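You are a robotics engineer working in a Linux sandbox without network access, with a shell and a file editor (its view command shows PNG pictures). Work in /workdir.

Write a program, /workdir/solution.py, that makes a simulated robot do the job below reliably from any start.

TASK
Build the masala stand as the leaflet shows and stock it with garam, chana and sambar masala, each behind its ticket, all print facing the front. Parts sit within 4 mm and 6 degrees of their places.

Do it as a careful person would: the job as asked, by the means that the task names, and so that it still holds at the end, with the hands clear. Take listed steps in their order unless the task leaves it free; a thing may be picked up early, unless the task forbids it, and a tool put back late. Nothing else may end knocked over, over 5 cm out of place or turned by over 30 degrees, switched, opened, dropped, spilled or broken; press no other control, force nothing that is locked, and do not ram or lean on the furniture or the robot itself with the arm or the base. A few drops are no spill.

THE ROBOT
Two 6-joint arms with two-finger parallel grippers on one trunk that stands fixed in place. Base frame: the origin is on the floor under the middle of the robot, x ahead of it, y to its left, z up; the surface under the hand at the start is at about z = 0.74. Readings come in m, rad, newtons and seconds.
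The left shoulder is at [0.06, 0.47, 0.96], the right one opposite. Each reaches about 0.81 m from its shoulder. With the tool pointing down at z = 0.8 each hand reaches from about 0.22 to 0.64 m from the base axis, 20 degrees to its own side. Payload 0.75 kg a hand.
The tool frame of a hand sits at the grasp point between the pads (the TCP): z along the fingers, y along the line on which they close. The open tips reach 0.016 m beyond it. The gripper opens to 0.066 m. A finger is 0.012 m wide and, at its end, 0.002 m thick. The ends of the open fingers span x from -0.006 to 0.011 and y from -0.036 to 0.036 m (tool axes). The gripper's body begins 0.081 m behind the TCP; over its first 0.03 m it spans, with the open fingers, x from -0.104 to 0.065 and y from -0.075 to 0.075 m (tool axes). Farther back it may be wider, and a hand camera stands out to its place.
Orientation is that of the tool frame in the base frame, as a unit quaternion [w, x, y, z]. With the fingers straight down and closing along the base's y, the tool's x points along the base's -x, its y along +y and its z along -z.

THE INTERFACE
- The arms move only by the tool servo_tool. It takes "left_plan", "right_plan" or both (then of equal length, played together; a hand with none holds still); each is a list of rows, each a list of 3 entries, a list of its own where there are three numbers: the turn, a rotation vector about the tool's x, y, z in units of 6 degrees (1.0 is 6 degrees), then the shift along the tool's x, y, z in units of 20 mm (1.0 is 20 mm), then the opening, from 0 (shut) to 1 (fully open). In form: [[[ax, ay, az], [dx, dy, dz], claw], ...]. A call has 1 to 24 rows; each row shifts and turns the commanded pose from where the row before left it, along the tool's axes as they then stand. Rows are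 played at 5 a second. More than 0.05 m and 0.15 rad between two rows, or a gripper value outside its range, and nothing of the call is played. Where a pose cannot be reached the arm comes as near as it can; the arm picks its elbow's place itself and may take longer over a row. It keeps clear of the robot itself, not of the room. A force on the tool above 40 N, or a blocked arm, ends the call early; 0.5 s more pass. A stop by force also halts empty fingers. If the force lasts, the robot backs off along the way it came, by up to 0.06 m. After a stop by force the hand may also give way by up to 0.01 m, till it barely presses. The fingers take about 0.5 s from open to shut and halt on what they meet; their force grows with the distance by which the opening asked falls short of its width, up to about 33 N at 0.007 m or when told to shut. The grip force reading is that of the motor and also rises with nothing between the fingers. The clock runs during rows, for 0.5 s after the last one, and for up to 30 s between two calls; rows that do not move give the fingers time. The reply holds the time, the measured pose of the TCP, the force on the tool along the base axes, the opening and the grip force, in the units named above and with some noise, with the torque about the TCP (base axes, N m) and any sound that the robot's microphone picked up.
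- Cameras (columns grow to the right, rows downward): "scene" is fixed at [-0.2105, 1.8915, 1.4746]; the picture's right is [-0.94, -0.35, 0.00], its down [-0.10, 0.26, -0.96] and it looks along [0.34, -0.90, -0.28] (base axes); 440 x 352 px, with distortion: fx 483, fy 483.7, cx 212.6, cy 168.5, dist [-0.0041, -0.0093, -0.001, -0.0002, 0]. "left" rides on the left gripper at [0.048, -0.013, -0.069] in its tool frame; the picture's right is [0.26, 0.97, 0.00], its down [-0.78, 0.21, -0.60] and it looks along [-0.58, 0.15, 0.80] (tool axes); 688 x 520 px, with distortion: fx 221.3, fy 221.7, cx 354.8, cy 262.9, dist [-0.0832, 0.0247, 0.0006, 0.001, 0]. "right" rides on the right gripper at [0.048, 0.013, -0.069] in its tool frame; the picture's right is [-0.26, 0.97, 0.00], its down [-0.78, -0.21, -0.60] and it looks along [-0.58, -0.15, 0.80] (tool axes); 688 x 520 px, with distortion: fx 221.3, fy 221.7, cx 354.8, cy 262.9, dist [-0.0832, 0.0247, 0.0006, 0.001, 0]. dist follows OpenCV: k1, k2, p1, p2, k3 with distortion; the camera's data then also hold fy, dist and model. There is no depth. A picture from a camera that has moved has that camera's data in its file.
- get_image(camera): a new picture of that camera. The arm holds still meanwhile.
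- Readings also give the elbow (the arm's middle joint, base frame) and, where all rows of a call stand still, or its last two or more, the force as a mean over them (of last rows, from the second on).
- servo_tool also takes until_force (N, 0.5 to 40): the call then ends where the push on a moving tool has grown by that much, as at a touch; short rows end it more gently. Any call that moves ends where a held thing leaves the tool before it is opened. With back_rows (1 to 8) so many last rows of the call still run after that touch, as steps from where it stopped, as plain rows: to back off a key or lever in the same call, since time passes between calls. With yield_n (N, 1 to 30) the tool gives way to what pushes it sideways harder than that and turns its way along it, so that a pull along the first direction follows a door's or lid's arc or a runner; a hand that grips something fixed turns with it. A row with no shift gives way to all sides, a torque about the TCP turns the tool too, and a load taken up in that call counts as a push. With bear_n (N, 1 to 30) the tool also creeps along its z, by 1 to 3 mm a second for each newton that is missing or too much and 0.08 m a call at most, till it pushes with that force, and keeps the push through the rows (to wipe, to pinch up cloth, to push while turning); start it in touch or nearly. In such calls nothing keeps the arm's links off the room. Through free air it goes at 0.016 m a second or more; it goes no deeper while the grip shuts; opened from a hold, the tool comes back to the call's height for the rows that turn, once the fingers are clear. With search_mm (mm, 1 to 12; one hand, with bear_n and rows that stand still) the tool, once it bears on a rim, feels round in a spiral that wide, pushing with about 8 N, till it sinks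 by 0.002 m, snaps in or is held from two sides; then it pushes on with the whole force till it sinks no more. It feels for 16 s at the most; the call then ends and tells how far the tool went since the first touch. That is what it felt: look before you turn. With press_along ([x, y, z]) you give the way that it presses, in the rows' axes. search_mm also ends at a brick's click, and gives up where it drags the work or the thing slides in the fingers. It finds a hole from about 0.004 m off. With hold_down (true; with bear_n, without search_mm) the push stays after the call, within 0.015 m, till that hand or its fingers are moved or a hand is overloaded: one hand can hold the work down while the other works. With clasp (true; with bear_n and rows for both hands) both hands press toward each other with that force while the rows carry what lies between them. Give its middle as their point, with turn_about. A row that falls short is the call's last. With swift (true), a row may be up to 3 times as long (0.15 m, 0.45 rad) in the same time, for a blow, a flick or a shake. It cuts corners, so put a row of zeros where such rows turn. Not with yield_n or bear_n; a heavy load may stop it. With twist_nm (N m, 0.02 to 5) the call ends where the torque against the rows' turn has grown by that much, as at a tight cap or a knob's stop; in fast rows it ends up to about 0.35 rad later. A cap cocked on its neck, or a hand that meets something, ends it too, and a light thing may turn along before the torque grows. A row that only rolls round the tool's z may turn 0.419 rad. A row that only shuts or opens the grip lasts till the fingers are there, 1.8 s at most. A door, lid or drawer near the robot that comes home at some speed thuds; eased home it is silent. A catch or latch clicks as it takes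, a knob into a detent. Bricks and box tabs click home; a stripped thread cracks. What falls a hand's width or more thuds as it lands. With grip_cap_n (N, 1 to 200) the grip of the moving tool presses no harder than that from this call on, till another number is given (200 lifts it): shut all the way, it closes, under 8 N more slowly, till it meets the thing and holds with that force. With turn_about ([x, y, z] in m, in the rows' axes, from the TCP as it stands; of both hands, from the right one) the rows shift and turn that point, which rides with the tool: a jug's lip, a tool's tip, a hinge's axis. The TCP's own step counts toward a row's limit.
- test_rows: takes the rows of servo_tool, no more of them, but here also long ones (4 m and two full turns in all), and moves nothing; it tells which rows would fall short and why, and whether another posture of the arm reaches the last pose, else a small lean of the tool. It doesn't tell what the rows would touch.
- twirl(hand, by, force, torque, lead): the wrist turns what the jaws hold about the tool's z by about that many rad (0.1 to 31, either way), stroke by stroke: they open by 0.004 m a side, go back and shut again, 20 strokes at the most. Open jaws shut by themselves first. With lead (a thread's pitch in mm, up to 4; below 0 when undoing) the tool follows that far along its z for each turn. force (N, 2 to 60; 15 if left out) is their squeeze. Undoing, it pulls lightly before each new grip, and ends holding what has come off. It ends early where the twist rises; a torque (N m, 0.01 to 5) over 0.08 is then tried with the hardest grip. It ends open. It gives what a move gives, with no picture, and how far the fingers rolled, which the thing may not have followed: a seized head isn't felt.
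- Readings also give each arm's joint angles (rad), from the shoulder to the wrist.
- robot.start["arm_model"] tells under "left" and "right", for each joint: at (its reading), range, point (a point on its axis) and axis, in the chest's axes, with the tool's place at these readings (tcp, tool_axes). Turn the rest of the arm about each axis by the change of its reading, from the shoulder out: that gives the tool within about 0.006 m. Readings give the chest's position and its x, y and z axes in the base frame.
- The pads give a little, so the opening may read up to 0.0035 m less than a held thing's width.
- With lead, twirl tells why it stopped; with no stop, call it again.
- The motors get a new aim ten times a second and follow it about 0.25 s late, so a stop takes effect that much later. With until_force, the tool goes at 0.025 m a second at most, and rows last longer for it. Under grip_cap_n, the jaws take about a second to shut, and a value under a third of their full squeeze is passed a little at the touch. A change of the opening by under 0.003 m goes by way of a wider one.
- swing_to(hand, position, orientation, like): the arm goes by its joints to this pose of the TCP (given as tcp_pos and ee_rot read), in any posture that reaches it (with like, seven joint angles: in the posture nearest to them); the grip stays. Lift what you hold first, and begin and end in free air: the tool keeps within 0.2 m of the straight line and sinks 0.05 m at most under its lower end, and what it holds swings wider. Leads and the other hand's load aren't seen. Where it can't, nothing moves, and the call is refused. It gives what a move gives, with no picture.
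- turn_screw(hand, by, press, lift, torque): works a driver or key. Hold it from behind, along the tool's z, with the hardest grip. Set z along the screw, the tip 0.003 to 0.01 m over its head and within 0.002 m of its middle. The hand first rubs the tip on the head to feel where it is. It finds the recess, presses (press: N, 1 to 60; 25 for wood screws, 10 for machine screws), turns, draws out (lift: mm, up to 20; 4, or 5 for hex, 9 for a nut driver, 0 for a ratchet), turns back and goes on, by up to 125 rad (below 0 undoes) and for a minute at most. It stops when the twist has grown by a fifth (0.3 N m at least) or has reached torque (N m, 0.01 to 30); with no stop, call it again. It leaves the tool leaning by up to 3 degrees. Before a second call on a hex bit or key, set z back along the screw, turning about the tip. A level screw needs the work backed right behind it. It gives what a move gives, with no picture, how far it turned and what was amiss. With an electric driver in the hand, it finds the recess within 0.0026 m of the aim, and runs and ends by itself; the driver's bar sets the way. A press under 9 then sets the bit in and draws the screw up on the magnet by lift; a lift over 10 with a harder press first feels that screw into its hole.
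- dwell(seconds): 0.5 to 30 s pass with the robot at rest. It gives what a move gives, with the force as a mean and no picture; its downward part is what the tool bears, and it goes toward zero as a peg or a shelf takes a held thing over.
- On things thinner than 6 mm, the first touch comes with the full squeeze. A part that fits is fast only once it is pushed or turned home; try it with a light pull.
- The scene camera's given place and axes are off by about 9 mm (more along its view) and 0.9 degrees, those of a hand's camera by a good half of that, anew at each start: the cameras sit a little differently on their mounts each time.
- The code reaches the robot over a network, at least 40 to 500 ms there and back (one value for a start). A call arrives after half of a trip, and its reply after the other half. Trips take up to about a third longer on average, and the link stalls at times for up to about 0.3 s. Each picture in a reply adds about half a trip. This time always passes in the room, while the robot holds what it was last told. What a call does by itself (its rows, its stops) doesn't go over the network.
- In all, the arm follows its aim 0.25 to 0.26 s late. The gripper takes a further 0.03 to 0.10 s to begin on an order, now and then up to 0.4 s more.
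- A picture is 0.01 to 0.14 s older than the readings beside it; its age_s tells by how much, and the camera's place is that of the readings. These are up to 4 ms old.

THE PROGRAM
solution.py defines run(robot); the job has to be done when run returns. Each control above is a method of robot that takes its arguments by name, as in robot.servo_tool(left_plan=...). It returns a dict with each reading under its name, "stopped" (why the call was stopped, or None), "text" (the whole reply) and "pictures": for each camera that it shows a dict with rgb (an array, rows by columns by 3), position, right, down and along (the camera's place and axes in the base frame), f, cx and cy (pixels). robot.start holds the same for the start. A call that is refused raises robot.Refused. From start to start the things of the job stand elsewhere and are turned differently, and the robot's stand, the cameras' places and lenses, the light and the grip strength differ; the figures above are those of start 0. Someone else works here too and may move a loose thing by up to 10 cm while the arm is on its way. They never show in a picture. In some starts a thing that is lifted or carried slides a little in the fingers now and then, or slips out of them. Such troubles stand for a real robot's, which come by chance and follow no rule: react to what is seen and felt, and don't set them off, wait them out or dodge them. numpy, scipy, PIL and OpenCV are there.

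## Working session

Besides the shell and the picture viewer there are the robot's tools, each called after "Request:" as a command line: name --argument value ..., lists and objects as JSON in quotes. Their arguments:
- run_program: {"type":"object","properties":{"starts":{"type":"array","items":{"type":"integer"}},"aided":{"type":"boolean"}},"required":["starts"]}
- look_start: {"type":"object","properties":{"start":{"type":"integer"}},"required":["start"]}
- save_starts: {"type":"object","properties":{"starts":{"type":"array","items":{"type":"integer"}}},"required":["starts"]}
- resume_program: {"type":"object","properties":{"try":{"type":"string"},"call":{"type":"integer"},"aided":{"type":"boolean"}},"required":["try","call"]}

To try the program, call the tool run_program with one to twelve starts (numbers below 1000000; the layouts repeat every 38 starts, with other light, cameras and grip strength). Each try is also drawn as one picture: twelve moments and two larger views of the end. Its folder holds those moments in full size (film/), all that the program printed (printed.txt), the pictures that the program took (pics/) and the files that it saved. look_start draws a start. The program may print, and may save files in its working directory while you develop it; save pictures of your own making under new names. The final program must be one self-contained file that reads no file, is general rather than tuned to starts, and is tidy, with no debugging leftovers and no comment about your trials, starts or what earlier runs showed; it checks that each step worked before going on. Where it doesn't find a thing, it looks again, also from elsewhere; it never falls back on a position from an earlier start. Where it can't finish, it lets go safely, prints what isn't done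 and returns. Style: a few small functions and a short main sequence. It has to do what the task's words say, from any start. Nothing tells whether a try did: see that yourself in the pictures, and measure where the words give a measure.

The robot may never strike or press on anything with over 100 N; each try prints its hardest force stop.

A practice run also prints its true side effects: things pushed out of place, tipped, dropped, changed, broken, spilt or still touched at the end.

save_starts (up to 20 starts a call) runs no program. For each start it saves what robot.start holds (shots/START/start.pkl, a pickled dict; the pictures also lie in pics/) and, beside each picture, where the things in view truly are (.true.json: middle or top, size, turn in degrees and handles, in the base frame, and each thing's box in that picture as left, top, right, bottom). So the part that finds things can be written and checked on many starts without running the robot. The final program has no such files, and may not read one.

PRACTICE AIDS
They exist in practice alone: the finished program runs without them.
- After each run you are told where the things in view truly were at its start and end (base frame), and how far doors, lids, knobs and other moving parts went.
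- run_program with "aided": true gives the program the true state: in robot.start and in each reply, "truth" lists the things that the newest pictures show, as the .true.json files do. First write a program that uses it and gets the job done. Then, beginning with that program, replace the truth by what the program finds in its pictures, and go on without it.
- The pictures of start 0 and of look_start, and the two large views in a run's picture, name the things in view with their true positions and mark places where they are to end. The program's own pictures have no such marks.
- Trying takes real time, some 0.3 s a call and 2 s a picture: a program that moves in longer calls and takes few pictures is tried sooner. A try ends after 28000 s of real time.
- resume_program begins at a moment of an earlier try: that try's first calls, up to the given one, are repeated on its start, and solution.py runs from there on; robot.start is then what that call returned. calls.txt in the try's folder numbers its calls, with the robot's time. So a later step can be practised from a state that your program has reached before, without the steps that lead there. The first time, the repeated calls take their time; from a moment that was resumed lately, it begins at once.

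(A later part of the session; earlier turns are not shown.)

```bash
cd /workdir; cat src/a_geometry.py src/b_shapes.py src/c_arm.py src/d_view.py
```

```text
import collections
import copy
import functools
import itertools

import cv2
import numpy as np
from scipy import ndimage
from scipy.spatial import ConvexHull
from scipy.spatial.transform import Rotation

MM = 0.001
DEG = np.pi / 180
TABLE = 0.74


class Trouble(Exception):
    """A step could not be done, perhaps because a thing is not where it was thought to be."""

    def __init__(self, text, thing=None):
        super().__init__(text)
        self.thing = thing


# ---------------------------------------------------------------- poses

def shift(x=0.0, y=0.0, z=0.0):
    pose = np.eye(4)
    pose[:3, 3] = x, y, z
    return pose


def turn(axis, angle):
    pose = np.eye(4)
    i, j = (axis + 1) % 3, (axis + 2) % 3
    pose[i, i] = pose[j, j] = np.cos(angle)
    pose[j, i] = np.sin(angle)
    pose[i, j] = -pose[j, i]
    return pose


def planar(x, y, yaw, z=TABLE):
    return shift(x, y, z) @ turn(2, yaw)


def yaw_of(pose):
    return np.arctan2(pose[1, 0], pose[0, 0])


def from_vector(v):
    """The pose given by a shift and a rotation vector."""
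    pose = shift(*v[:3])
    pose[:3, :3] = cv2.Rodrigues(np.array(v[3:], float))[0]
    return pose


def to_vector(pose):
    return np.r_[pose[:3, 3], Rotation.from_matrix(pose[:3, :3]).as_rotvec()]


inv = np.linalg.inv


def apply(pose, points):
    return np.asarray(points) @ pose[:3, :3].T + pose[:3, 3]


def twist_map(pose):
    """Turns a small motion in the axes of a pose into one in the room's axes."""
    rot = pose[:3, :3]
    return np.block([[rot, np.cross(pose[:3, 3], rot, axis=0)], [np.zeros((3, 3)), rot]])


def between(start, end, step=0.02, angle=0.1):
    """Poses along the straight way from start to end, without the start."""
    move = to_vector(inv(start) @ end)
    count = int(max(np.linalg.norm(move[:3]) / step, np.linalg.norm(move[3:]) / angle)) + 1
    return [start @ from_vector(move * (i + 1) / count) for i in range(count)]


def aim(x, y, z, heading=0, tilt=0, spin=0):
    """A tool pose: fingers down, then tilted toward the heading (degrees)."""
    return planar(x, y, heading * DEG, z) @ turn(1, (180 - tilt) * DEG) @ turn(2, spin * DEG)


# ---------------------------------------------------------------- shapes

class Shape:
    """A solid made of convex pieces."""

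    def __init__(self, *pieces):
        self.pieces = pieces
        self.corners = np.concatenate(pieces)
        self.low, self.high = self.corners.min(0), self.corners.max(0)
        self.planes = [np.unique(ConvexHull(piece).equations.round(6) + 0.0, axis=0) for piece in pieces]
        most = max(map(len, self.planes))
        self.faces = np.array([np.resize(planes, (most, 4)) for planes in self.planes], np.float32)

    def edges(self):
        """Points along the outer edges, and the way that the edge runs at each."""
        points, ways = [], []
        for k, (piece, planes) in enumerate(zip(self.pieces, self.planes)):
            on = np.abs(piece @ planes[:, :3].T + planes[:, 3]) < 0.01 * MM
            for i, j in zip(*np.nonzero(np.triu(on.astype(int) @ on.T >= 2, 1))):
                way = piece[j] - piece[i]
                count = int(np.linalg.norm(way) / EDGE_STEP) + 1
                along = piece[i] + np.outer((np.arange(count) + 0.5) / count, way)
                along = along[(np.delete(self.gaps(along), k, axis=1) > 0.1 * MM).all(1)]
                points += list(along)
                ways += [way / np.linalg.norm(way)] * len(along)
        return np.array(points), np.array(ways)

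    def gaps(self, points):
        """How far each point lies outside each piece."""
        return (self.faces[..., :3] @ points.T + self.faces[..., 3:]).max(1).T

    def hides(self, eye, points):
        """Which of the points the solid hides from the eye."""
        if not len(points) or (np.maximum(eye, points.max(0)) < self.low).any() or (np.minimum(eye, points.min(0)) > self.high).any():
            return np.zeros(len(points), bool)
        rays = (points - eye).astype(np.float32)
        outside = (self.faces @ np.append(eye, 1).astype(np.float32))[..., None] + 1e-5
        rate = self.faces[..., :3] @ rays.T + 1e-12
        meet = -outside / rate
        enter = np.where(rate < 0, meet, 0).max(1).clip(0)
        leave = np.where(rate > 0, meet, 1).min(1)
        return (enter < np.minimum(leave, 1 - 0.4 * MM / np.linalg.norm(rays, axis=1))).any(0)


def thickness(shape):
    return shape.high[1] - shape.low[1]


def block(xs, ys, zs):
    """The corners of a block, from its extents in mm."""
    return np.array(list(itertools.product(xs, ys, zs)), float) * MM


def brick(width, depth, height, x=0, y=0, z=0):
    return block((x - width / 2, x + width / 2), (y - depth / 2, y + depth / 2), (z, z + height))


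def prism(ys, *outline):
    """The corners of a plate, from its outline in x and z, in mm."""
    return np.array([(x, y, z) for x, z in outline for y in ys]) * MM


def base_pieces():
    """The stepped base: x to the right as seen from its front, y to its back."""
    rims = [(-90, -31, 30), (-31, 27, 55), (27, 97.6, 80)]
    trays = [(-90, -76, 30), (-76, -31, 22), (-31, -18, 55), (-18, 27, 47), (27, 40, 80), (40, 84, 72), (84, 97.6, 80)]
    slots = [(-90, -85, 30), (-85, 87, 12), (87, 97.6, 80)]
    cuts = [-160] + [x + side for x in SLOTS for side in (-3.4, 3.4)] + [160]
    profiles = [rims] + [slots, trays] * 3 + [slots, rims]
    pieces = [block(xs, (y0, y1), (0, top)) for xs, steps in zip(zip(cuts, cuts[1:]), profiles) for y0, y1, top in steps]
    pieces += [block(xs, (97.6, 112.4), (0, 80)) for xs in ((-160, -122.4), (-107.6, 107.6), (122.4, 160))]
    return pieces + [block((-160, 160), (112.4, 122), (0, 80)), block((-160, 160), (-122, -90), (0, 16))]


def rail_pieces():
    cuts = [-156] + [x + side for x in LANES.values() for side in (-30.8, 30.8)] + [156]
    bars = [block((-156, 156), ys, (0, 20)) for ys in ((-12, -2.5), (2.5, 12))]
    return bars + [block(xs, (-2.5, 2.5), (0, top)) for xs, top in zip(zip(cuts, cuts[1:]), itertools.cycle((20, 8)))]


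EDGE_STEP = 2.5 * MM
SLOTS = (-138, -46, 46, 138)
LANES = {"garam": -92, "chana": 0, "sambar": 92}
BASE = Shape(*base_pieces())
DIVIDER = Shape(prism((-3, 3), (-85, 0), (85, 0), (85, 112), (59, 112), (-75, 60), (-85, 50)))
RAIL = Shape(*rail_pieces())
TICKET = Shape(brick(60, 4, 42))
BOX = Shape(brick(80, 38, 110))
POST = Shape(np.r_[brick(14, 14, 180, z=2.5), brick(9, 9, 185)])
SIGN = Shape(brick(306, 24, 70))
DIVIDER_RACK, TICKET_RACK, POST_RACK = Shape(brick(140, 190, 22)), Shape(brick(85, 110, 20)), Shape(brick(55, 100, 40))
TABLE_TOP = Shape(brick(680, 1250, 1, z=-1))
DECK = Shape(brick(400, 1220, 70, x=-20, z=30), *[brick(200, 200, 140, x=60, y=y, z=100) for y in (-470, 470)])
LEAFLET = Shape(prism((-210, 210), (0, 0), (111, 275), (150, 0)))


class Thing:
    """Something in the room, perhaps riding on a carrier. Its origin is the middle of its underside."""

    def __init__(self, name, shape, pose, carrier=None):
        self.name, self.shape, self.carrier, self.local = name, shape, carrier, pose

    @property
    def pose(self):
        return self.carrier.pose @ self.local if self.carrier else self.local

    @property
    def pivot(self):
        """The point about which it would turn: between the pads if a hand holds it."""
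        return shift(*(inv(self.local) @ PAD)[:3, 3]) if isinstance(self.carrier, Arm) else np.eye(4)

    def put(self, pose, carrier):
        self.carrier, self.local = carrier, inv(carrier.pose) @ pose if carrier else pose

    def rides(self, other):
        return self is other or isinstance(self.carrier, Thing) and self.carrier.rides(other)

    def group(self, things):
        """Itself and those of the things that ride on it."""
        return [self] + [other for other in things if other.rides(self) and other is not self]


# ---------------------------------------------------------------- arms

JOINT_LOW = np.array([-3.0, -1.75, 0.38, -3.0, 0.12, -3.0])
JOINT_HIGH = np.array([3.0, 1.2, 3.0, 3.0, 2.13, 3.0])
JOINT_SPARE = np.array([0.1, 0.08, 0.2, 0.12, 0.1, 0.12])
UPPER_ARM, ELBOW_BEND = np.hypot(0.06, 0.3), np.arctan2(0.06, 0.3)
FOREARM, HAND = 0.3, 0.2
# What the readings miss: joint zeros, shoulder place, flex of shoulder, elbow and wrist, camera mount.
ERROR_SPREAD = np.r_[[0.05] * 6, 0.004, 0.004, 0.002, 0.0005, 0.001, 0.003, [0.001] * 3, [0.002] * 3]


def weight_torques(q):
    """Roughly what the arm's own weight puts on each joint."""
    q = q.T
    rise = q[1] + q[2]
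    wrist = 0.7 * (np.cos(rise) * np.cos(q[3]) * np.sin(q[4]) + np.sin(rise) * np.cos(q[4]))
    elbow = 3.7 * np.sin(rise) + wrist
    pitch = 0.7 * (np.cos(rise) * np.sin(q[4]) + np.sin(rise) * np.cos(q[3]) * np.cos(q[4]))
    return np.array([0 * rise, elbow + 6.2 * np.sin(q[1] + ELBOW_BEND), elbow, 0 * rise, pitch, 0 * rise]).T


class Arm:
    """The geometry of one arm, as its motors read it and as it truly is."""

    def __init__(self, name, side):
        self.name, self.side = name, side
        self.shoulder = np.array([0.06, 0.47 * side, 0.96])
        self.given_mount = turn(2, -15 * side * DEG) @ shift(0.0493, 0, -0.0693) @ turn(1, -36.6 * DEG) @ turn(2, 90 * DEG)
        self.mount = self.given_mount
        self.errors = np.zeros(len(ERROR_SPREAD))
        self.white = np.ones(3, np.float32)

    def links(self, q):
        """Poses of the elbow, the wrist and the tool."""
        elbow = shift(*self.shoulder) @ turn(2, q[0]) @ turn(1, q[1]) @ shift(0.06, 0, 0.3)
        wrist = elbow @ turn(1, q[2]) @ shift(z=FOREARM)
        return elbow, wrist, wrist @ turn(2, q[3]) @ turn(1, q[4]) @ turn(2, q[5]) @ shift(z=HAND)

    def forward(self, q):
        return self.links(q)[2]

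    def backward(self, pose):
        """The joint angles for one or many tool poses; out of reach, those of the stretched arm."""
        x, y, z = (pose[..., :3, 3] - HAND * pose[..., :3, 2] - self.shoulder).T
        cosine = (x * x + y * y + z * z - UPPER_ARM ** 2 - FOREARM ** 2) / (2 * UPPER_ARM * FOREARM)
        bend = np.arccos(np.clip(cosine, -1, 1))
        lift = np.arctan2(np.hypot(x, y), z) - np.arctan2(FOREARM * np.sin(bend), UPPER_ARM + FOREARM * np.cos(bend))
        waist = np.arctan2(y, x)
        cw, sw, cf, sf = np.cos(waist), np.sin(waist), np.cos(lift + bend), np.sin(lift + bend)
        forearm = np.array([[cw * cf, sw * cf, -sf], [-sw, cw, 0 * sw], [cw * sf, sw * sf, cf]])
        m = np.einsum("ik...,jk...->ij...", forearm, pose[..., :3, :3].T)
        return np.array([waist, lift - ELBOW_BEND, bend + ELBOW_BEND, np.arctan2(m[1, 2], m[0, 2]),
                         np.arccos(np.clip(m[2, 2], -1, 1)), np.arctan2(m[2, 1], -m[2, 0])]).T

    def joint_errors(self, q, errors):
        return errors[:6] + np.array([0, errors[9], errors[10], 0, errors[11], 0]) * weight_torques(q)

    def true_pose(self, q, errors=None):
        errors = self.errors if errors is None else errors
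        return shift(*errors[6:9]) @ self.forward(q + self.joint_errors(q, errors))

    def camera_pose(self, q, errors=None):
        errors = self.errors if errors is None else errors
        return self.true_pose(q, errors) @ self.mount @ from_vector(errors[12:])

    def solve(self, pose):
        """The joint readings at which the tool truly has this pose."""
        q = self.backward(shift(*-self.errors[6:9]) @ pose)
        return q - self.joint_errors(q - self.joint_errors(q, self.errors), self.errors)

    def strain(self, poses, spare=1.0):
        """How awkward each tool pose is for the arm; endless where the joints would have too little to spare."""
        q = self.solve(poses)
        room = np.minimum(q - JOINT_LOW, JOINT_HIGH - q) - spare * JOINT_SPARE
        return np.where(room > 0, np.exp(-np.abs(room) / 0.2), np.inf).sum(-1)

    def strain_along(self, poses, spare=1.0):
        """The worst strain along a way of tool poses; endless where the wrist would have to flip between them."""
        poses = np.array(poses)
        jump = np.abs(np.diff(self.solve(poses), axis=0)).max((0, -1))
        return np.where(jump < 1.5, self.strain(poses, spare).max(0), np.inf)


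# ---------------------------------------------------------------- pictures

# One finger, in mm from the middle of its pad: straight edges of its outline, and points around it.
FINGER_EDGES = np.array([[(-4.2, 0.8, 9.2), (-24.9, 6.5, -49.0)], [(8.8, 4.0, 10.5), (18.0, 24.3, -35.8)],
                         [(0.4, 0.1, 14.9), (5.6, 0.2, 15.2)], [(-19.2, 7.9, -66.7), (-19.2, 7.9, -76.9)]]) * MM
FINGER_PARTS = np.array([
    [(-2, -1, 17), (7, -1, 17), (10, 5, 12), (-26, 5, -49), (-21, 7, -79), (20, 26, -34), (31, 6, -52), (18, 7, -79)],
    [(31, 6, -52), (31, 21, -51), (25, 32, -44), (17, 33, -34), (21, 6, -29), (18, 31, -79), (18, 7, -79), (-21, 7, -79)]]) * MM


# Ranges of hue, saturation and brightness.
COLOURS = {"maroon": [(-15, 12), (0.2, 0.57), (0.2, 0.9)], "wood": [(22, 39), (0.25, 0.72), (0.2, 1.1)],
           "cream": [(45, 230), (0.02, 0.3), (0.9, 2)], "garam": [(-10, 15), (0.55, 1), (0.3, 2)],
           "chana": [(35, 60), (0.5, 1), (0.4, 2)], "sambar": [(105, 155), (0.3, 1), (0.15, 2)],
           "other": [(170, 300), (0.35, 1), (0.3, 2)], "table": [(-60, 300), (0, 0.22), (0.12, 0.68)],
           "paper": [(-60, 300), (0, 0.2), (0.8, 2)]}


def both_fingers(points, width):
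    points = points + (0, width / 2, 0)
    return np.stack([points, points * (1, -1, 1)])


@functools.cache
def finger_shape(width_mm):
    return Shape(*both_fingers(FINGER_PARTS, width_mm * MM).reshape(4, -1, 3))


class View:
    """A picture from a hand's camera, and where it was taken."""

    def __init__(self, arm, picture, width):
        self.arm, self.rgb, self.width = arm, picture["rgb"], width
        self.lens = [picture[key] for key in ("f", "fy", "cx", "cy", "dist")]
        given = shift(*picture["position"])
        given[:3, :3] = np.c_[picture["right"], picture["down"], picture["along"]]
        self.q = arm.backward(from_vector(to_vector(given)) @ inv(arm.given_mount))
        self.drift, self.slack = np.eye(4), np.zeros(6)
        self.free = np.zeros(self.rgb.shape[:2], np.uint8)
        self.free[4:-80, 4:-4] = 1
        for finger in apply(inv(arm.mount), both_fingers(FINGER_PARTS, width)).reshape(4, -1, 3):
            outline = cv2.convexHull(self.pixels(finger).clip(-4000, 4000).astype(np.int32))
            cv2.fillConvexPoly(self.free, outline, 0)
        self.place()

    def place(self):
        self.camera = self.drift @ self.arm.camera_pose(self.q) @ from_vector(self.slack)

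    def pixels(self, points):
        """Where points, given in the camera's axes, show in the picture."""
        fx, fy, cx, cy, (k1, k2, p1, p2, k3) = self.lens
        depth = np.maximum(points[..., 2], 0.002)
        x, y = points[..., 0] / depth, points[..., 1] / depth
        r = np.minimum(x * x + y * y, 6)
        bulge = 1 + r * (k1 + r * (k2 + r * k3))
        return np.stack([fx * (x * bulge + 2 * p1 * x * y + p2 * (r + 2 * x * x)) + cx,
                         fy * (y * bulge + 2 * p2 * x * y + p1 * (r + 2 * y * y)) + cy], -1)

    def project(self, points):
        return self.pixels(apply(inv(self.camera), points))

    def shows(self, pixels):
        return sample(self.free, pixels, cv2.INTER_NEAREST) > 0

    def visible(self, points, things):
        """Which of the points are neither behind a finger nor behind one of the things."""
        pixels, eye = self.project(points), self.camera[:3, 3]
        seen = ((pixels > 4) & (pixels < np.subtract(self.free.shape[::-1], (5, 80)))).all(1)
        fingers = Thing("fingers", finger_shape(round(self.width / MM)), self.camera @ inv(self.arm.mount))
        for thing in [fingers] + [thing for thing in things if thing.name != self.arm.name]:
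            back = inv(thing.pose)
            seen[seen] = ~thing.shape.hides(apply(back, eye), apply(back, points[seen]))
        return seen

    def find_edges(self, pixels, normals, radius):
        """How far along each normal the likeliest edge lies, and whether there is one."""
        steps = np.arange(-radius - 1, radius + 1.1, 0.5)
        line = pixels[:, None] + steps[:, None] * normals[:, None]
        aside = (normals[:, ::-1] * (1, -1))[:, None]
        profile = (sample(self.smooth, line + aside) + sample(self.smooth, line - aside)) / 2
        slope = np.linalg.norm(profile[:, 2:] - profile[:, :-2], axis=2)
        before, here, after = slope[:, :-2], slope[:, 1:-1], slope[:, 2:]
        peaks = (here >= before) & (here > after) & (here > 3)
        merit = peaks * np.sqrt(np.minimum(here, 25)) * np.exp(-(steps[2:-2] / radius) ** 2)
        best = np.arange(len(merit)), merit.argmax(1)
        fine = 0.25 * (before - after)[best] / np.minimum((before - 2 * here + after)[best], -1e-6)
        return steps[2:-2][best[1]] + fine.clip(-0.25, 0.25), peaks.any(1)

    def edge_rates(self, points, ways):
        """For edge points: how a small motion moves each across its edge, its pixel, and the edge's normal there."""
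        pixels = self.project(points)
        rates = np.stack([self.project(points + 1e-5 * e) - pixels for e in np.eye(3)], -1) / 1e-5
        along = (rates @ ways[..., None])[..., 0]
        normals = along[:, ::-1] * (-1, 1) / (np.linalg.norm(along, axis=1, keepdims=True) + 1e-9)
        pull = (normals[:, None] @ rates)[:, 0]
        return np.c_[pull, np.cross(points, pull)], pixels, normals

    def match(self, points, ways, radius):
        rows, pixels, normals = self.edge_rates(points, ways)
        return (rows, *self.find_edges(pixels, normals, radius))

    def smooth(self):
        return cv2.GaussianBlur(16 * np.sqrt(self.rgb + np.float32(8)), (0, 0), 0.6)

    def hsv(self):
        """Hue from -60 to 300, saturation and brightness, all against the colour of the wall."""
        hsv = cv2.cvtColor(cv2.GaussianBlur(self.rgb, (0, 0), 0.7) / self.arm.white, cv2.COLOR_RGB2HSV)
        hsv[..., 0] = (hsv[..., 0] + 60) % 360 - 60
        return hsv

    def coloured(self, colour):
        return cv2.inRange(self.hsv, *np.float32(COLOURS[colour]).T) > 0

    def edge_distance(self):
        """For each of eight directions, how far each pixel is from an edge that runs that way, in quarter pixels."""
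        dx, dy = (cv2.Sobel(self.smooth, cv2.CV_32F, *order) for order in ((1, 0), (0, 1)))
        edges = cv2.Canny(dx.astype(np.int16), dy.astype(np.int16), 14, 28, L2gradient=True) > 0
        way = np.arctan2(-2 * (dx * dy).sum(2), (dy * dy - dx * dx).sum(2)) / (2 * np.pi) * 8
        maps = [cv2.distanceTransform(np.uint8(~edges | (np.abs((way - k + 4) % 8 - 4) > 0.9)), cv2.DIST_L2, 3) for k in range(8)]
        return np.uint8(np.minimum(maps, 15) * 4 + 0.5)

    def edge_points(self, thing, scene, spacing=5):
        """The visible edge points of a thing, thinned out to about this spacing in pixels."""
        points, ways = apply(thing.pose, thing.shape.edges[0]), thing.shape.edges[1] @ thing.pose[:3, :3].T
        rays = points - self.camera[:3, 3]
        seen_length = np.linalg.norm(np.cross(rays, ways), axis=1) / (rays ** 2).sum(1) * EDGE_STEP * self.lens[0]
        keep = np.flatnonzero(np.diff(np.cumsum(seen_length) // spacing, prepend=-1))
        keep = keep[self.visible(points[keep], {thing, *scene})]
        return points[keep], ways[keep]


def sample(image, pixels, how=cv2.INTER_LINEAR):
    grid = pixels.astype(np.float32).reshape(-1, pixels.shape[-2], 2)
    if pixels.ndim == 2 and len(pixels) > 30000:
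        return np.concatenate([sample(image, part, how) for part in np.array_split(pixels, 2)])
    return cv2.remap(image, grid, None, how).reshape(pixels.shape[:-1] + image.shape[2:])


def fit_mount(arm, views):
    """Finds where the camera truly sits on the hand, from the fingers' outline against the wall."""
    parts = [np.linspace(0, 1, n)[:, None] for n in (30, 30, 4, 8)]
    line = np.concatenate([a + s * (b - a) for (a, b), s in zip(FINGER_EDGES, parts)])
    ways = both_fingers(np.concatenate([(b - a) + 0 * s for (a, b), s in zip(FINGER_EDGES, parts)]), 0).reshape(-1, 3)
    inner_side = np.outer((1, -1), np.repeat((1, 0, 0, 1), [len(s) for s in parts])).ravel()
    outlines = [both_fingers(line, view.width).reshape(-1, 3) for view in views]
    grid = np.array(list(itertools.product(np.arange(-21, 22, 1.5) * MM, repeat=3)))
    cost = 0
    for view, outline in zip(views, outlines):
        grey = cv2.GaussianBlur(view.rgb.max(2), (0, 0), 1)
        dark = grey < 0.45 * np.percentile(grey, 85)
        distance = np.maximum(ndimage.distance_transform_edt(dark), ndimage.distance_transform_edt(~dark))
        pixels = view.pixels(apply(inv(arm.given_mount), outline[::3] - grid[:, None]))
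        cost += sample(np.float32(12 - distance.clip(0, 12)), pixels).mean(1)
    mount = shift(*grid[cost.argmax()]) @ arm.given_mount
    prior = np.diag(np.r_[[0.01] * 3, [0.006] * 3] ** -2)
    for radius in (8, 6, 4, 3, 2, 2, 2):
        matrix, target = prior.copy(), prior @ to_vector(inv(mount) @ arm.given_mount)
        for view, outline in zip(views, outlines):
            view.camera = mount
            rows, offsets, found = view.match(outline, ways, radius)
            rows, open_to_view = -rows @ twist_map(mount), inner_side * mount[1, 3] < view.width / 2 + 0.007
            weights = found * open_to_view / (1 + (3 * offsets / radius) ** 2)
            matrix += rows.T * weights @ rows
            target += rows.T * weights @ offsets
        mount = mount @ from_vector(np.linalg.solve(matrix, target))
    return mount, np.mean((found & (np.abs(offsets) < 1))[open_to_view])
```

```bash
cd /workdir; cat src/e_fit.py src/f_find.py
```

```text
# ---------------------------------------------------------------- fitting shapes to pictures

def spread(along, height, tip, yaw):
    """How far something may be off, in mm and degrees, along and about its own axes."""
    return np.array([along * MM, along * MM, height * MM, tip * DEG, tip * DEG, yaw * DEG]) + 1e-7


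FIXED, STEADY, ON_TABLE = spread(0, 0, 0, 0), spread(0.4, 0.4, 0.07, 0.07), spread(10, 0, 0, 10)


def camera_rates(view):
    """How the view's camera moves with each of its arm's errors."""
    arm = view.arm
    back = inv(arm.camera_pose(view.q))
    steps = np.eye(len(arm.errors)) * 1e-6
    return np.array([to_vector(arm.camera_pose(view.q, arm.errors + step) @ back) for step in steps]).T / 1e-6


def adjust(views, spreads, scene=(), radii=(4, 3, 2, 1.5), slack=STEADY, arms=()):
    """Moves things, cameras and the errors of the named arms until the edges agree with the pictures.

    spreads names the things to fit. Returns for each, at each of its visible edge points, whether an edge is there."""
    things, scene = list(spreads), {*spreads, *scene}
    widths = [*spreads.values()] + [slack] * len(views) + [ERROR_SPREAD] * len(arms)
    scale = np.concatenate(widths)
    column = dict(zip([*things, *views, *arms], np.split(np.arange(len(scale)), np.cumsum([len(w) for w in widths]))))
    state = np.concatenate([np.zeros(6 * len(things))] + [view.slack for view in views] + [arm.errors for arm in arms])
    present = {view.arm: view for view in views if view.q is view.arm.q}

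    def motion(item):
        """How a thing or a view's camera moves with the unknowns."""
        rates, item = np.zeros((6, len(scale))), present.get(item, item)
        if item in column:
            rates[:, column[item]] = twist_map(item.camera if item in views else item.pose @ item.pivot)
        if item in views and item.arm in arms:
            rates[:, column[item.arm]] = camera_rates(item)
        return rates + motion(item.carrier) if isinstance(item, Thing) else rates

    for radius in radii:
        terms, hits = [], {thing: [] for thing in things}
        for view in views:
            own = motion(view)
            for thing in things:
                points, ways = view.edge_points(thing, scene)
                if len(points):
                    rows, offsets, found = view.match(points, ways, radius)
                    hits[thing] += list(found & (np.abs(offsets) < 0.8))
                    terms.append((motion(thing) - own, rows[found], offsets[found]))
        step = np.zeros(len(scale))
        for softness in (radius, radius / 2, radius / 4):
            matrix, target = np.diag(scale ** -2), -state * scale ** -2
            for rates, rows, offsets in terms:
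                weighted = rows.T / (1 + ((offsets - rows @ (rates @ step)) / softness) ** 2)
                matrix += rates.T @ (weighted @ rows) @ rates
                target += rates.T @ (weighted @ offsets)
            step = scale * np.linalg.solve(matrix * np.outer(scale, scale), scale * target)
        state = state + step
        for thing in things:
            thing.local = thing.local @ thing.pivot @ from_vector(step[column[thing]]) @ inv(thing.pivot)
        for arm in arms:
            arm.errors = state[column[arm]]
        for view in views:
            view.slack = state[column[view]]
            view.place()
        for arm, view in present.items():
            arm.drift = view.camera @ inv(arm.camera_pose(view.q))
    return hits


def share(hits):
    return sum(hits) / (len(hits) + 5)


def scan(thing, views, scene, span, step, turns, tolerance):
    """Slides and turns a thing, with what rides on it, over the table or in the grip; returns its best pose at each turn, best first."""
    start, results = thing.pose, []
    plane = start @ thing.pivot @ turn(0, np.pi / 2 * isinstance(thing.carrier, Arm))
    line = np.arange(-span, span + step / 2, step)
    moves = np.array([(x, y, 0) for x in line for y in line]) @ plane[:3, :3].T
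    group = thing.group(scene)
    for angle in turns:
        thing.put(plane @ turn(2, angle) @ inv(plane) @ start, thing.carrier)
        total, count = np.zeros(len(moves)), 10
        for view, member in itertools.product(views, group):
            points, ways = view.edge_points(member, {*scene, *group}, spacing=10)
            if len(points):
                along = view.project(points + 1e-4 * ways) - view.project(points)
                way = np.round(np.arctan2(along[:, 1], along[:, 0]) / np.pi * 8).astype(int) % 8
                u, v = np.moveaxis(view.project(points + moves[:, None]).round().astype(int), -1, 0)
                u, v = u.clip(0, view.free.shape[1] - 1), v.clip(0, view.free.shape[0] - 1)
                near = 1 - np.minimum(view.edge_distance[way, v, u] / np.float32(4 * tolerance), 1)
                total += np.where(view.free[v, u], near, 0.25).sum(1)
                count += len(points)
        results.append((total.max() / count, shift(*moves[total.argmax()]) @ thing.pose))
    thing.put(start, thing.carrier)
    return [pose for _, pose in sorted(results, key=lambda result: -result[0])]


def best_fit(thing, views, scene, trials):
    """Fits a thing from each trial (pose, spread, head start) with the cameras held, and keeps the best; returns its share."""
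    fits = []
    for pose, freedom, bonus in trials:
        thing.put(pose, thing.carrier)
        hits = adjust(views, dict.fromkeys(thing.group(scene), FIXED) | {thing: freedom}, scene, (4, 3, 2, 1.5), FIXED)
        fit = share(sum(hits.values(), []))
        fits.append((fit + bonus, fit, thing.local))
    _, fit, thing.local = max(fits, key=lambda option: option[0])
    return fit


def lock_on(base, view, turns):
    """Finds the base near its pose in a view whose camera may be far off; returns how well, and where it shows."""
    best = 0, base.pose
    for pose in scan(base, [view], [], 0.048, 0.004, turns, 7)[:6]:
        trial = Thing(base.name, base.shape, pose)
        hits = adjust([view], {trial: spread(20, 15, 3, 6)}, [], (8, 7, 6, 5, 4, 3, 2, 2), FIXED)[trial]
        if share(hits) > best[0] and len(hits) > 150:
            best = share(hits), trial.pose
    return best


# ---------------------------------------------------------------- finding things

CELL = 0.003
GRID_X, GRID_Y = np.arange(0.12, 1.0, CELL), np.arange(-0.95, 0.95, CELL)
# For each kind: its shape, its colour, and the height at which a cut through it shows that colour from all sides.
KINDS = {"base": (BASE, "maroon", 0.05), "sign": (SIGN, "maroon", 0.07), "rail": (RAIL, "cream", 0.02),
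         "divider rack": (DIVIDER_RACK, "wood", 0.022), "ticket rack": (TICKET_RACK, "wood", 0.02),
         "post rack": (POST_RACK, "wood", 0.04), **{colour: (BOX, colour, 0.11) for colour in (*LANES, "other")}}
RACKED = {"divider rack": ("divider", DIVIDER, [planar(x * MM, 0, 90 * DEG, 0.006) for x in (-54, -18, 18, 54)]),
          "ticket rack": ("ticket", TICKET, [shift(0, y * MM, 0.006) for y in (-40, 0, 40)]),
          "post rack": ("post", POST, [shift(0, y * MM, 0.006) for y in (-25, 25)])}
# Points that are printed on a thing's front, plain points to compare them with, and the change of colour that tells print.
PRINTS = {BOX: (block(range(-30, 31, 6), [-19], (100, 103, 106)), block((-36, -32, 32, 36), [-19], (76, 82, 88)), (4, 0, 6)),
          TICKET: (block(range(-12, 13, 3), [-2], (20, 24, 28)), block((-26, -23, 23, 26), [-2], (20, 25, 30)), (0, 0, 12)),
          SIGN: (block(range(-120, 121, 20), [-12], (15, 55)), block(range(-120, 121, 20), [0], [70]), (0, 4, -4))}


def votes(views, colour, height, scene=()):
    """A map of the level at this height: the share of the views in which each cell has the colour."""
    cells = np.stack(np.meshgrid(GRID_X, GRID_Y, [TABLE + height], indexing="ij"), -1)[:, :, 0]
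    yes, seen = np.zeros((2, *cells.shape[:2]), np.float32)
    for view in views:
        rays = cells - view.camera[:3, 3]
        steep = (-rays[..., 2] / np.linalg.norm(rays, axis=2) - 0.35).clip(0)
        pixels = view.project(cells)
        weight = steep * view.shows(pixels)
        yes += weight * sample(np.float32(view.coloured(colour)), pixels)
        seen += weight
    for thing in scene:
        if thing.pose[2, 3] + thing.shape.high[2] > TABLE + height - 0.03:
            outline = (apply(thing.pose, thing.shape.corners)[:, 1::-1] - (GRID_Y[0], GRID_X[0])) / CELL
            cv2.fillConvexPoly(yes, cv2.convexHull(outline.round().astype(np.int32)), 0)
    return yes / (seen + 0.03)


def candidates(views, kind, scene, count):
    """Poses at which a patch of the kind's colour and size lies, likeliest first."""
    shape, colour, height = KINDS[kind]
    chart = cv2.morphologyEx(votes(views, colour, height, scene), cv2.MORPH_CLOSE, np.ones((7, 7) if kind in RACKED else (5, 5)))
    half = shape.high[:2]
    line = np.arange(-(size := int((np.hypot(*half) + 0.012) / CELL)), size + 1) * CELL
    angles, scores = np.arange(0, 180, 3 if half[0] > 0.1 else 6) * DEG, []
    for angle in angles:
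        local = np.stack(np.meshgrid(line, line, indexing="ij"), -1) @ turn(2, angle)[:2, :2]
        outside = (np.abs(local) - half).max(2)
        inner, ring = outside < 0, (outside > 0.003) & (outside < 0.012)
        scores.append(cv2.filter2D(chart, -1, np.float32(inner / inner.sum() - 0.6 * ring / ring.sum())))
    score, way = np.max(scores, 0), np.argmax(scores, 0)
    for _ in range(count):
        i, j = np.unravel_index(score.argmax(), score.shape)
        if score[i, j] < 0.2:
            return
        yield planar(GRID_X[i], GRID_Y[j], angles[way[i, j]])
        score[np.hypot(GRID_X[:, None] - GRID_X[i], GRID_Y - GRID_Y[j]) < 0.035] = 0


def pin_down(thing, views, scene, span, turns):
    """Settles a thing, with what rides on it, from a rough pose; returns how well it fits the pictures."""
    views = sorted(views, key=lambda view: -len(view.edge_points(thing, [])[0]))[:5]
    thing.put(scan(thing, views, scene, span, 0.0015, np.array(turns) * DEG, 4)[0], thing.carrier)
    hits = adjust(views, dict.fromkeys(thing.group(scene), FIXED) | {thing: ON_TABLE}, scene, (3, 2, 2, 1.5))
    return np.mean([share(hit) for hit in hits.values()])


def tint(thing, views, scene, colour):
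    """How much of the rim of a thing's top shows this colour."""
    points = apply(thing.pose, block((-0.8, -0.4, 0, 0.4, 0.8), (-0.7, 0.7), (1,)) / MM * thing.shape.high)
    hits = [sample(np.float32(view.coloured(colour)), view.project(points))[view.visible(points, scene)] for view in views]
    return np.concatenate(hits + [[0]]).mean()


def confirm(thing, views, scene, wide):
    """Settles a thing near its rough pose; returns how well it fits, or 0 unless the pictures and the other things bear it out."""
    span, sweep = (0.033, 33) if wide else (0.012, 6)
    turns = [a + b for a in ((0, 180) if thing.shape is DIVIDER_RACK else (0,)) for b in range(-sweep, sweep + 1, 3)]
    fit = pin_down(thing, views, scene, span, turns)
    overlap = -Obstacles([other for other in scene if not other.rides(thing)]).gap([(thing.shape, thing.pose)])
    return fit * (fit > 0.6 and overlap < 0.002 and tint(thing, views, scene, KINDS[thing.name][1]) > 0.15)


def discover(views, kind, scene, wanted, wide):
    """Adds to the scene up to so many things of a kind that the views show."""
    for pose in candidates(views, kind, scene, wanted + 2):
        group = [Thing(kind, KINDS[kind][0], pose)]
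        if kind in RACKED:
            name, shape, seats = RACKED[kind]
            group += [Thing(name, shape, seat, group[0]) for seat in seats]
        if confirm(group[0], views, scene + group, wide):
            scene += group
            wanted -= 1
            if not wanted:
                return


def relocate(thing, views, scene):
    """Finds a thing that has been moved over the table, taking it to be turned as little as can be."""
    old = thing.pose
    found = [pose for pose in candidates(views, thing.name, [other for other in scene if not other.rides(thing)], 4)
             if np.linalg.norm(pose[:2, 3] - old[:2, 3]) < 0.25]
    for wide in (False, True):
        fits = [(0, old)]
        for pose in [old] + found:
            thing.local = pose @ turn(2, np.pi * (pose[:3, 0] @ old[:3, 0] < 0))
            fits.append((confirm(thing, views, scene, wide), thing.local))
        fit, thing.local = max(fits, key=lambda option: option[0])
        if fit:
            return True
    return False


def faces(thing, views, scene):
    """For each sight of a broad face: how plainly it shows (below zero for the back), and its colours where print would be and beside."""
    marked, plain, _ = PRINTS[thing.shape]
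    for view, side in itertools.product(views, (1, -1)):
        pose = thing.pose @ turn(2, (1 - side) * np.pi / 2)
        ray = view.camera[:3, 3] - apply(pose, marked.mean(0))
        if -ray @ pose[:3, 1] > 0.15 * np.linalg.norm(ray):
            groups = [points[view.visible(points, scene)] for points in (apply(pose, marked), apply(pose, plain))]
            if min(map(len, groups)) > 3:
                colours = [sample(view.rgb, view.project(points)).mean(0) / view.arm.white for points in groups]
                yield -side * ray @ pose[:3, 1] / (ray @ ray), *[colour / colour.max() for colour in colours]


def facing(thing, views, scene):
    """Above zero as far as the views show print on the thing's front, below as far as on its back."""
    change = PRINTS[thing.shape][2]
    return sum(weight * np.clip((marked - plain) @ change - 1, -1, 1) for weight, marked, plain in faces(thing, views, scene))


def greenness(thing, views, scene):
    red, green, _ = sum(abs(weight) * plain for weight, _, plain in faces(thing, views, scene))
    return green / red


def find_table(views, scene):
    corners = np.concatenate([apply(thing.pose, thing.shape.corners) for thing in scene])
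    table = Thing("table", TABLE_TOP, planar(corners[:, 0].min() + 0.32, (corners[:, 1].min() + corners[:, 1].max()) / 2, 0))
    table.local = scan(table, views, scene, 0.12, 0.004, np.arange(-2, 3) * DEG, 5)[0]
    adjust(views, {table: ON_TABLE}, scene, (6, 4, 3, 2))
    return table
```

```bash
cd /workdir; cat src/g_hand.py src/h_room.py
```

```text
# ---------------------------------------------------------------- moving a hand

FULL_WIDTH, FULL_SQUEEZE = 0.066, 200
FRICTION = np.array([1.5, 8.5, 6, 1.5, 2, 2.5]) * 0.001
SAG = np.array([0, 1.15, 0.6, 0, 3, 0]) * 0.001
LOAD_FRICTION = np.array([0, 1.15, 0, 0, 0, 0]) * 0.001
FOREARM_SHAPE = Shape(brick(80, 80, 330, z=-300))
FINGER = np.array([(-2, 0, 16), (8, 0, 16), (-2, 2.5, 16), (8, 2.5, 16), (-27, 6, -50), (29, 6, -50), (-27, 22, -50), (29, 22, -50),
                   (-20, 32, -42), (23, 32, -42), (-20, 7, -81), (20, 7, -81), (-20, 32, -81), (20, 32, -81)]) * MM


@functools.cache
def hand_shape(width_mm):
    body = [block((-30, 27), (-75, 75), (-115, -81)), block((-35, 35), (-38, 38), (-200, -115)),
            prism((-25, 25), (-27, -115), (-27, -150), (-100, -150), (-120, -126), (-106, -95)),
            prism((-26, 26), (27, -81), (27, -105), (66, -105), (68, -78), (56, -62), (40, -72))]
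    return Shape(*both_fingers(FINGER, width_mm * MM), *body)


def bounds(shape, pose):
    middle, half = apply(pose, (shape.high + shape.low) / 2), np.abs(pose[:3, :3]) @ (shape.high - shape.low) / 2
    return middle - half, middle + half


def gap_from(points, shape, reach):
    points = points[((points > shape.low - reach) & (points < shape.high + reach)).all(1)]
    return shape.gaps(points).min(initial=reach)


class Obstacles:
    """Things as they stand now, ready for distance checks."""

    def __init__(self, things):
        self.solids = [(thing, inv(thing.pose)) for thing in things]
        self.low, self.high = np.swapaxes([bounds(thing.shape, thing.pose) for thing in things], 0, 1)

    def near(self, solids, reach):
        """The things within reach of the given shapes at their poses, each with its distance; below zero where they overlap."""
        for shape, pose in solids:
            low, high = bounds(shape, pose)
            for k in np.flatnonzero(((low - reach < self.high) & (high + reach > self.low)).all(1)):
                thing, back = self.solids[k]
                gap = min(gap_from(apply(back @ pose, shape.edges[0][::2]), thing.shape, reach),
                          gap_from(apply(inv(back @ pose), thing.shape.edges[0][::2]), shape, reach))
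                if gap < reach:
                    yield thing, gap

    def gap(self, solids, reach=0.03):
        return min((gap for _, gap in self.near(solids, reach)), default=reach)

    def clear(self, solids, reach):
        return not any(self.near(solids, reach))


def apart(start, end):
    """Roughly how far the hand travels between two sets of joint readings."""
    return np.abs(end - start) @ (0.6, 0.6, 0.45, 0.25, 0.3, 0.25)


def steps_to(start, end, length):
    """Joint readings on the even way from start to end, about so far apart at the tool."""
    count = int(apart(start, end) / length / 1.5) + 1
    return list(start + np.outer(np.arange(1, count + 1) / count, end - start))


def straightened(stops, clear):
    """Joint readings along a way, without the stops that can be skipped and with a pause at the others."""
    last = next(k for k in range(len(stops) - 1, 0, -1) if k == 1 or clear(stops[0], stops[k]))
    return steps_to(stops[0], stops[last], 0.04) + ([stops[last]] + straightened(stops[last:], clear) if stops[last + 1:] else [])


class Hand(Arm):
    """An arm that can be moved, with what it holds."""

    def __init__(self, robot, name, side):
        super().__init__(name, side)
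        self.robot, self.opening, self.held = robot, FULL_WIDTH, None
        self.way, self.drift = np.zeros(6), np.eye(4)
        self.read(robot.start)
        self.order = self.forward(self.q)

    @property
    def pose(self):
        return self.drift @ self.true_pose(self.q)

    def read(self, reply):
        pose = shift(*reply[self.name + "_tcp_pos"])
        pose[:3, :3] = Rotation.from_quat(np.roll(reply[self.name + "_ee_rot"], -1)).as_matrix()
        self.q, self.width = self.backward(pose), reply[self.name + "_grip_width"]
        self.force, self.reply = np.array(reply[self.name + "_wrist_force"]), reply

    def look(self):
        view = View(self, self.robot.get_image(camera=self.name)["pictures"][self.name], self.width)
        self.q, view.drift = view.q, self.drift
        view.place()
        self.view = view
        return view

    def within_limits(self, q):
        return (q > JOINT_LOW).all() and (q < JOINT_HIGH).all()

    def solids(self, q, width, load=None):
        """The shapes of the hand, its forearm and its load, with their poses at these joint readings."""
        _, wrist, tool = self.drift @ shift(*self.errors[6:9]) @ self.links(q + self.joint_errors(q, self.errors))
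        return [(hand_shape(2 * round(width / MM / 2)), tool), (FOREARM_SHAPE, wrist)] + ([(load[0], tool @ load[1])] if load else [])

    def solids_at(self, tools, width):
        return [solid for tool in tools for solid in self.solids(self.solve(inv(self.drift) @ tool), width)]

    def body(self):
        return [Thing(self.name, shape, pose) for shape, pose in self.solids(self.q, self.width)]

    def send(self, orders, **options):
        """Plays joint orders as rows; returns why it stopped early, or None."""
        poses = [self.order]
        for q in orders:
            poses += between(poses[-1], self.forward(q), 0.045, 0.14)
        steps = [to_vector(inv(a) @ b) for a, b in zip(poses, poses[1:])]
        rows = [[(s[3:] / (6 * DEG)).tolist(), (s[:3] / 0.02).tolist(), self.opening / FULL_WIDTH] for s in steps]
        for first in range(0, len(rows), 24):
            reply = self.robot.servo_tool(**{self.name + "_plan": rows[first:first + 24]}, **options)
            self.read(reply)
            self.order = self.forward(self.q) if reply["stopped"] else poses[min(first + 24, len(rows))]
            self.check_hold()
            if reply["stopped"]:
                return reply["stopped"]

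    def check_hold(self):
        thing = self.held
        if thing and self.width < thickness(thing.shape) - 0.0028:
            self.held = None
            thing.put(thing.pose, None)
            raise Trouble(f"the {thing.name} slipped out of the fingers", thing)

    def order_for(self, q):
        """The order that brings each joint to q against its weight and, the way it now moves, its friction."""
        return q + self.way * FRICTION + (self.way * LOAD_FRICTION - SAG) * weight_torques(q)

    def follow(self, path, free=True, **options):
        """Moves through joint readings. In free air, where it ends up tells where its order really stands."""
        orders, last = [], self.q
        for q in path:
            self.way = np.where(np.abs(q - last) > np.minimum(FRICTION / 2, 0.0025), np.sign(q - last), self.way)
            orders.append(self.order_for(q))
            last = q
        stopped = self.send(orders + [orders[-1]] * (1 + (len(path) > 2)), **options)
        if free and not stopped:
            self.order = self.order @ from_vector(0.65 * to_vector(inv(self.order) @ self.forward(self.order_for(self.q))))
        return stopped

    def glide(self, goal, step=0.015, **options):
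        """Moves the tool along a straight line."""
        return self.follow(self.solve(inv(self.drift) @ np.array(between(self.pose, goal, step))), **options)

    def grip(self, opening, squeeze=FULL_SQUEEZE):
        self.opening = opening
        self.send([self.backward(self.order)] * 3, grip_cap_n=squeeze)

    def raised(self, q, size):
        """Joint readings at random about so far above these, and toward the shoulder."""
        pose = self.true_pose(q)
        inward = (self.shoulder - pose[:3, 3]) * (1, 1, 0)
        q = self.solve(shift(*size * (np.random.rand() * 2 * inward + np.random.randn(3) * 0.35 + (0, 0, 0.8))) @ pose)
        return (q + size * np.random.randn(6) * (0, 0, 0, 1, 1.5, 0)).clip(JOINT_LOW + 0.03, JOINT_HIGH - 0.03)

    def route(self, goal, obstacles):
        """A way through the joints from here to the goal that keeps clear of the obstacles. Ways are grown from both ends till two meet."""
        load = self.held and (self.held.shape, self.held.local)
        ends, care = np.array([self.q, goal]), 1
        gaps = np.array([obstacles.gap(self.solids(q, self.width, load)) for q in ends])

        def clear(start, end):
            margin = lambda q: min(0.01 + 0.015 * care, *(gaps - 0.002 + 0.09 * care * apart(q, ends)))
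            return all(obstacles.clear(self.solids(q, self.width, load), margin(q)) for q in np.random.permutation(steps_to(start, end, 0.015)))

        ways = [[self.q]], [[goal]]
        for attempt in range(1500):
            care, side = np.clip(1.3 - attempt / 700, 0, 1), attempt % 2
            way = ways[side][int(len(ways[side]) * np.random.rand() ** 2)]
            part, size = np.random.rand(2) ** 2 * min(attempt / 20, 1) * (0.5, 0.25)
            stop = self.raised(way[-1] + part * (ends[1 - side] - way[-1]), size) if attempt else self.q
            if not attempt or clear(way[-1], stop):
                ways[side].append(way + [stop])
                other = min(ways[1 - side], key=lambda other: apart(other[-1], stop) * np.random.uniform(1, 2))
                if clear(stop, other[-1]):
                    return straightened((way + [stop] + other[::-1])[::1 - 2 * side], clear)
        raise Trouble(f"the {self.name} hand finds no clear way")

    def go(self, goal, obstacles):
        stopped = self.follow(self.route(goal, obstacles))
        self.drift = np.eye(4)
        if stopped:
            raise Trouble(f"the {self.name} hand was stopped: {stopped}")


# ---------------------------------------------------------------- the room and looking at it

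WALL_VIEW = 0.55, 0.3, 1.2, 0, 65
REST = 0.30, 0.58, 1.15, 0, 0
SURVEY = [(0.30, 0.10, 1.06, 0, 0), (0.40, 0.16, 1.06, 75, 0), (0.47, 0.18, 1.06, -15, 10), (0.56, 0.36, 1.08, 0, 12),
          (0.54, 0.62, 1.08, -50, 5), (0.42, 0.44, 1.08, 0, -5), (0.30, 0.40, 1.08, 0, -5)]
STOCK = {"sign": 1, **dict.fromkeys(RACKED, 1), "rail": 1, "other": 2, **dict.fromkeys(LANES, 3)}


class Room:
    """Both hands, everything that has been found, and the steps of the job."""

    def __init__(self, robot):
        self.hands = [Hand(robot, "left", 1), Hand(robot, "right", -1)]
        self.things, self.steps, self.passes = [], leaflet_steps(), {}
        self.base = self.table = None
        self.fixtures = [Thing("table", Shape(brick(900, 1900, 40, x=600, z=-40)), shift(z=TABLE)),
                         Thing("deck", DECK, shift(z=TABLE)), Thing("mast", Shape(brick(300, 130, 900, x=-70)), shift(z=TABLE))]

    def named(self, *names):
        return [thing for thing in self.things if thing.name in names]

    def loose(self):
        """The parts that stand on the table by themselves, and so can be stood aside."""
        return [thing for thing in self.named(*MOVABLE) if not thing.carrier]

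    def other(self, hand):
        return self.hands[hand is self.hands[0]]

    def scene(self):
        """All that may hide something from a camera."""
        return self.things + self.fixtures[1:] + [part for hand in self.hands for part in hand.body()]

    def obstacles(self, hand, without=(), alone=False):
        """All that a hand must keep clear of; alone, without the other arm."""
        things = [thing for thing in self.things if thing.carrier is not hand and thing not in without]
        return Obstacles(self.fixtures + things + ([] if alone else self.other(hand).body()))

    def travel(self, hand, q):
        """Takes a hand to these joint readings, after moving the other one out of its way."""
        other = self.other(hand)
        load = hand.held and (hand.held.shape, hand.held.local)
        sweep = [solid for step in steps_to(hand.q, q, 0.05) for solid in hand.solids(step, hand.width, load)]
        if not other.held and not Obstacles(other.body()).clear(sweep, 0.06):
            self.rest(other)
        hand.go(q, self.obstacles(hand))

    def stance(self, hand, x, y, z, heading, tilt):
        return hand.solve(aim(x, y * hand.side, z, heading * hand.side, tilt))

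    def rest(self, hand):
        hand.go(self.stance(hand, *REST), self.obstacles(hand))


def outlook(bearing, slope, distance, roll):
    """A pose from which a camera sees the origin in the clear part of its picture.

    It looks along the bearing, so far from straight down and rolled about its line of sight."""
    return aim(0, 0, 0, bearing, slope, roll) @ shift(z=-distance) @ turn(1, 12 * DEG)


OUTLOOKS = np.array([outlook(*option) for option in itertools.product(
    range(0, 360, 15), (25, 40, 55, 70), (0.16, 0.21, 0.27, 0.34, 0.42), (-50, 0, 50))])


def clearness(view, thing, scene):
    """How well a view fixes the thing within the plane of its broad face, in pixels for each mm."""
    points, ways = view.edge_points(thing, scene)
    if len(points) < 10:
        return 0
    rows = view.edge_rates(points, ways)[0] @ twist_map(thing.pose @ shift(z=0.02))[:, [0, 2, 4]] / (1, 1, thing.shape.high[0] + 0.03)
    return np.sqrt(np.linalg.eigvalsh(rows.T @ rows)[0].clip(0)) * MM


def vantage(hand, thing, scene, around, merit):
    """Joint readings, clear of what is around, from which the hand's camera sees a broad face of the thing best."""
    places = shift(*apply(thing.pose, thing.shape.high * (0, 0, 0.5))) @ OUTLOOKS
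    tools = places @ shift(*-hand.mount[:3, 3])
    rays = OUTLOOKS[:, :3, 3]
    promise = np.abs(rays @ thing.pose[:3, 1]) / (rays ** 2).sum(1) - 0.3 * hand.strain(tools, 0.6) + np.random.rand(len(rays))
    stances = [hand.q, *hand.solve(tools[np.argsort(-promise)[:np.isfinite(promise).sum()]])]
    view, options = copy.copy(hand.view), [(0, hand.q)]
    view.drift, view.slack = np.eye(4), np.zeros(6)
    for view.q in itertools.islice((q for q in stances if around.clear(hand.solids(q, hand.width), 0.04)), 40):
        view.place()
        options.append((merit(view, thing, scene) - 0.1 * np.abs(view.q - hand.q).max(), view.q))
    return max(options, key=lambda option: option[0])


def calibrate_cameras(room):
    """Sees the fingers against the wall, to learn where each camera sits and what white is to it."""
    for hand in room.hands[::-1]:
        for lift in (0, 0.06, -0.04):
            room.travel(hand, room.stance(hand, *np.add(WALL_VIEW, (0, 0, lift, 0, 200 * abs(lift)))))
            views = []
            for opening in (FULL_WIDTH, 0.02):
                hand.grip(opening)
                views.append(hand.look())
            hand.mount, fit = fit_mount(hand, views)
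            if fit > 0.6:
                break
        else:
            raise Trouble(f"the {hand.name} camera does not show the fingers")
        hand.white = np.float32(np.median(views[0].rgb[20:150].reshape(-1, 3), 0))
        hand.grip(0.002)


def views_of(room, hand, point):
    """Pictures of a place from above, with the arm in differing postures."""
    views, heading = [], np.arctan2(*(point - hand.shoulder)[1::-1]) / DEG
    for bearing, steep, roll in ((0, 10, 0), (30, 20, 60), (-30, 20, -60), (0, 45, -30), (-15, 30, 80)):
        options = itertools.product(range(steep, 66, 5), np.arange(0.26, 0.62, 0.03))
        for slope, distance in sorted(options, key=lambda option: option[1] + option[0] * 0.004):
            tool = shift(*point) @ outlook(heading + bearing * hand.side, slope, distance, roll * hand.side) @ shift(*-hand.mount[:3, 3])
            if tool[2, 3] > 1.0 and hand.within_limits(hand.solve(tool)):
                room.travel(hand, hand.solve(tool))
                views.append(hand.look())
                break
    return views


def rough_base(views):
    """The middle of the broad maroon patch, and the way its sides run."""
    patch = cv2.GaussianBlur(votes(views, "maroon", 0.05), (0, 0), 2) > 0.6
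    patch = cv2.morphologyEx(np.uint8(patch), cv2.MORPH_OPEN, cv2.getStructuringElement(cv2.MORPH_ELLIPSE, (25, 25)))
    if not patch.any():
        raise Trouble("the base is not to be seen")
    outline = max(cv2.findContours(patch, cv2.RETR_LIST, cv2.CHAIN_APPROX_SIMPLE)[0], key=cv2.contourArea)
    (column, row), _, angle = cv2.minAreaRect(outline)
    return planar(GRID_X[0] + row * CELL, GRID_Y[0] + column * CELL, -angle * DEG)


def calibrate_arms(room, views):
    """Finds the base, and from the way it shows in many pictures, the errors of both arms."""
    pose = rough_base(views)
    base = Thing("base", BASE, pose)
    close = [view for hand in room.hands for view in views_of(room, hand, pose[:3, 3] + (0, 0, 0.04))]
    turns = np.array([-9, -6, -3, 0, 3, 6, 9]) * DEG
    for view, quarter in itertools.product(close, range(4)):
        fit, shown = lock_on(base, view, turns + quarter * np.pi / 2)
        if fit > 0.72:
            break
    base.local = planar(*shown[:2, 3], yaw_of(shown))
    locked = []
    for view in close:
        fit, shown = lock_on(base, view, turns)
        if fit > 0.72:
            view.slack = to_vector(inv(view.camera) @ base.pose @ inv(shown) @ view.camera)
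            view.place()
            locked.append(view)
    if any(sum(view.arm is hand for view in locked) < 2 for hand in room.hands):
        raise Trouble("the base could not be measured")
    adjust(locked, {base: ON_TABLE}, radii=(3, 3, 2, 2, 1.5), arms=room.hands)
    for view in views + close:
        view.place()
    room.base, room.things = base, [base]
    return close


def overview(room, offset):
    views = []
    for hand in room.hands:
        for stance in SURVEY:
            room.travel(hand, room.stance(hand, *np.add(stance, offset)))
            views.append(hand.look())
    return views


def take_stock(room, views):
    """Lists the things that the views show; returns the kinds of which some are missing."""
    for wide, (kind, count) in itertools.product((False, True), STOCK.items()):
        if len(room.named(kind)) < count:
            discover(views, kind, room.things, count - len(room.named(kind)), wide)
    return [kind for kind, count in STOCK.items() if len(room.named(kind)) < count]


def read_print(room, thing, views):
    """Finds which face of a thing is its front, looking from nearer if need be."""
    for _ in range(3):
        if abs(facing(thing, views, room.things)) > 1.2:
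            break
        plainness = lambda view, *_: sum(abs(weight) for weight, *_ in faces(thing, [view], room.things))
        options = [(*vantage(hand, thing, room.things, room.obstacles(hand, alone=True), plainness), hand) for hand in room.hands]
        _, q, hand = max(options, key=lambda option: option[0])
        room.travel(hand, q)
        observe(room, [hand])
        views.append(hand.view)
    if facing(thing, views, room.things) < 0:
        thing.local = thing.local @ turn(2, np.pi)


def survey(room):
    """Looks over the whole table and lists what stands on it."""
    room.things = []
    for hand in room.hands:
        hand.errors = np.zeros(len(ERROR_SPREAD))
    calibrate_cameras(room)
    above = overview(room, 0)
    views = above + calibrate_arms(room, above)
    if take_stock(room, views):
        views += overview(room, (-0.04, 0.07, 0.02, 20, 6))
    if missing := take_stock(room, views):
        raise Trouble("not found on the table: " + ", ".join(missing))
    adjust(views, {thing: FIXED if thing.carrier else ON_TABLE for thing in room.things}, radii=(3, 2, 1.5), arms=room.hands)
    room.table = find_table(above, room.things)
    room.things.append(Thing("leaflet", LEAFLET, room.table.pose @ shift(0.13, 0.395, 0)))
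    for thing in room.named("sign", "ticket", *LANES):
        read_print(room, thing, views)
    for ticket, name in zip(sorted(room.named("ticket"), key=lambda thing: greenness(thing, views, room.things)), LANES):
        ticket.name = name + " ticket"
    note("surveyed", views_all=views)
```

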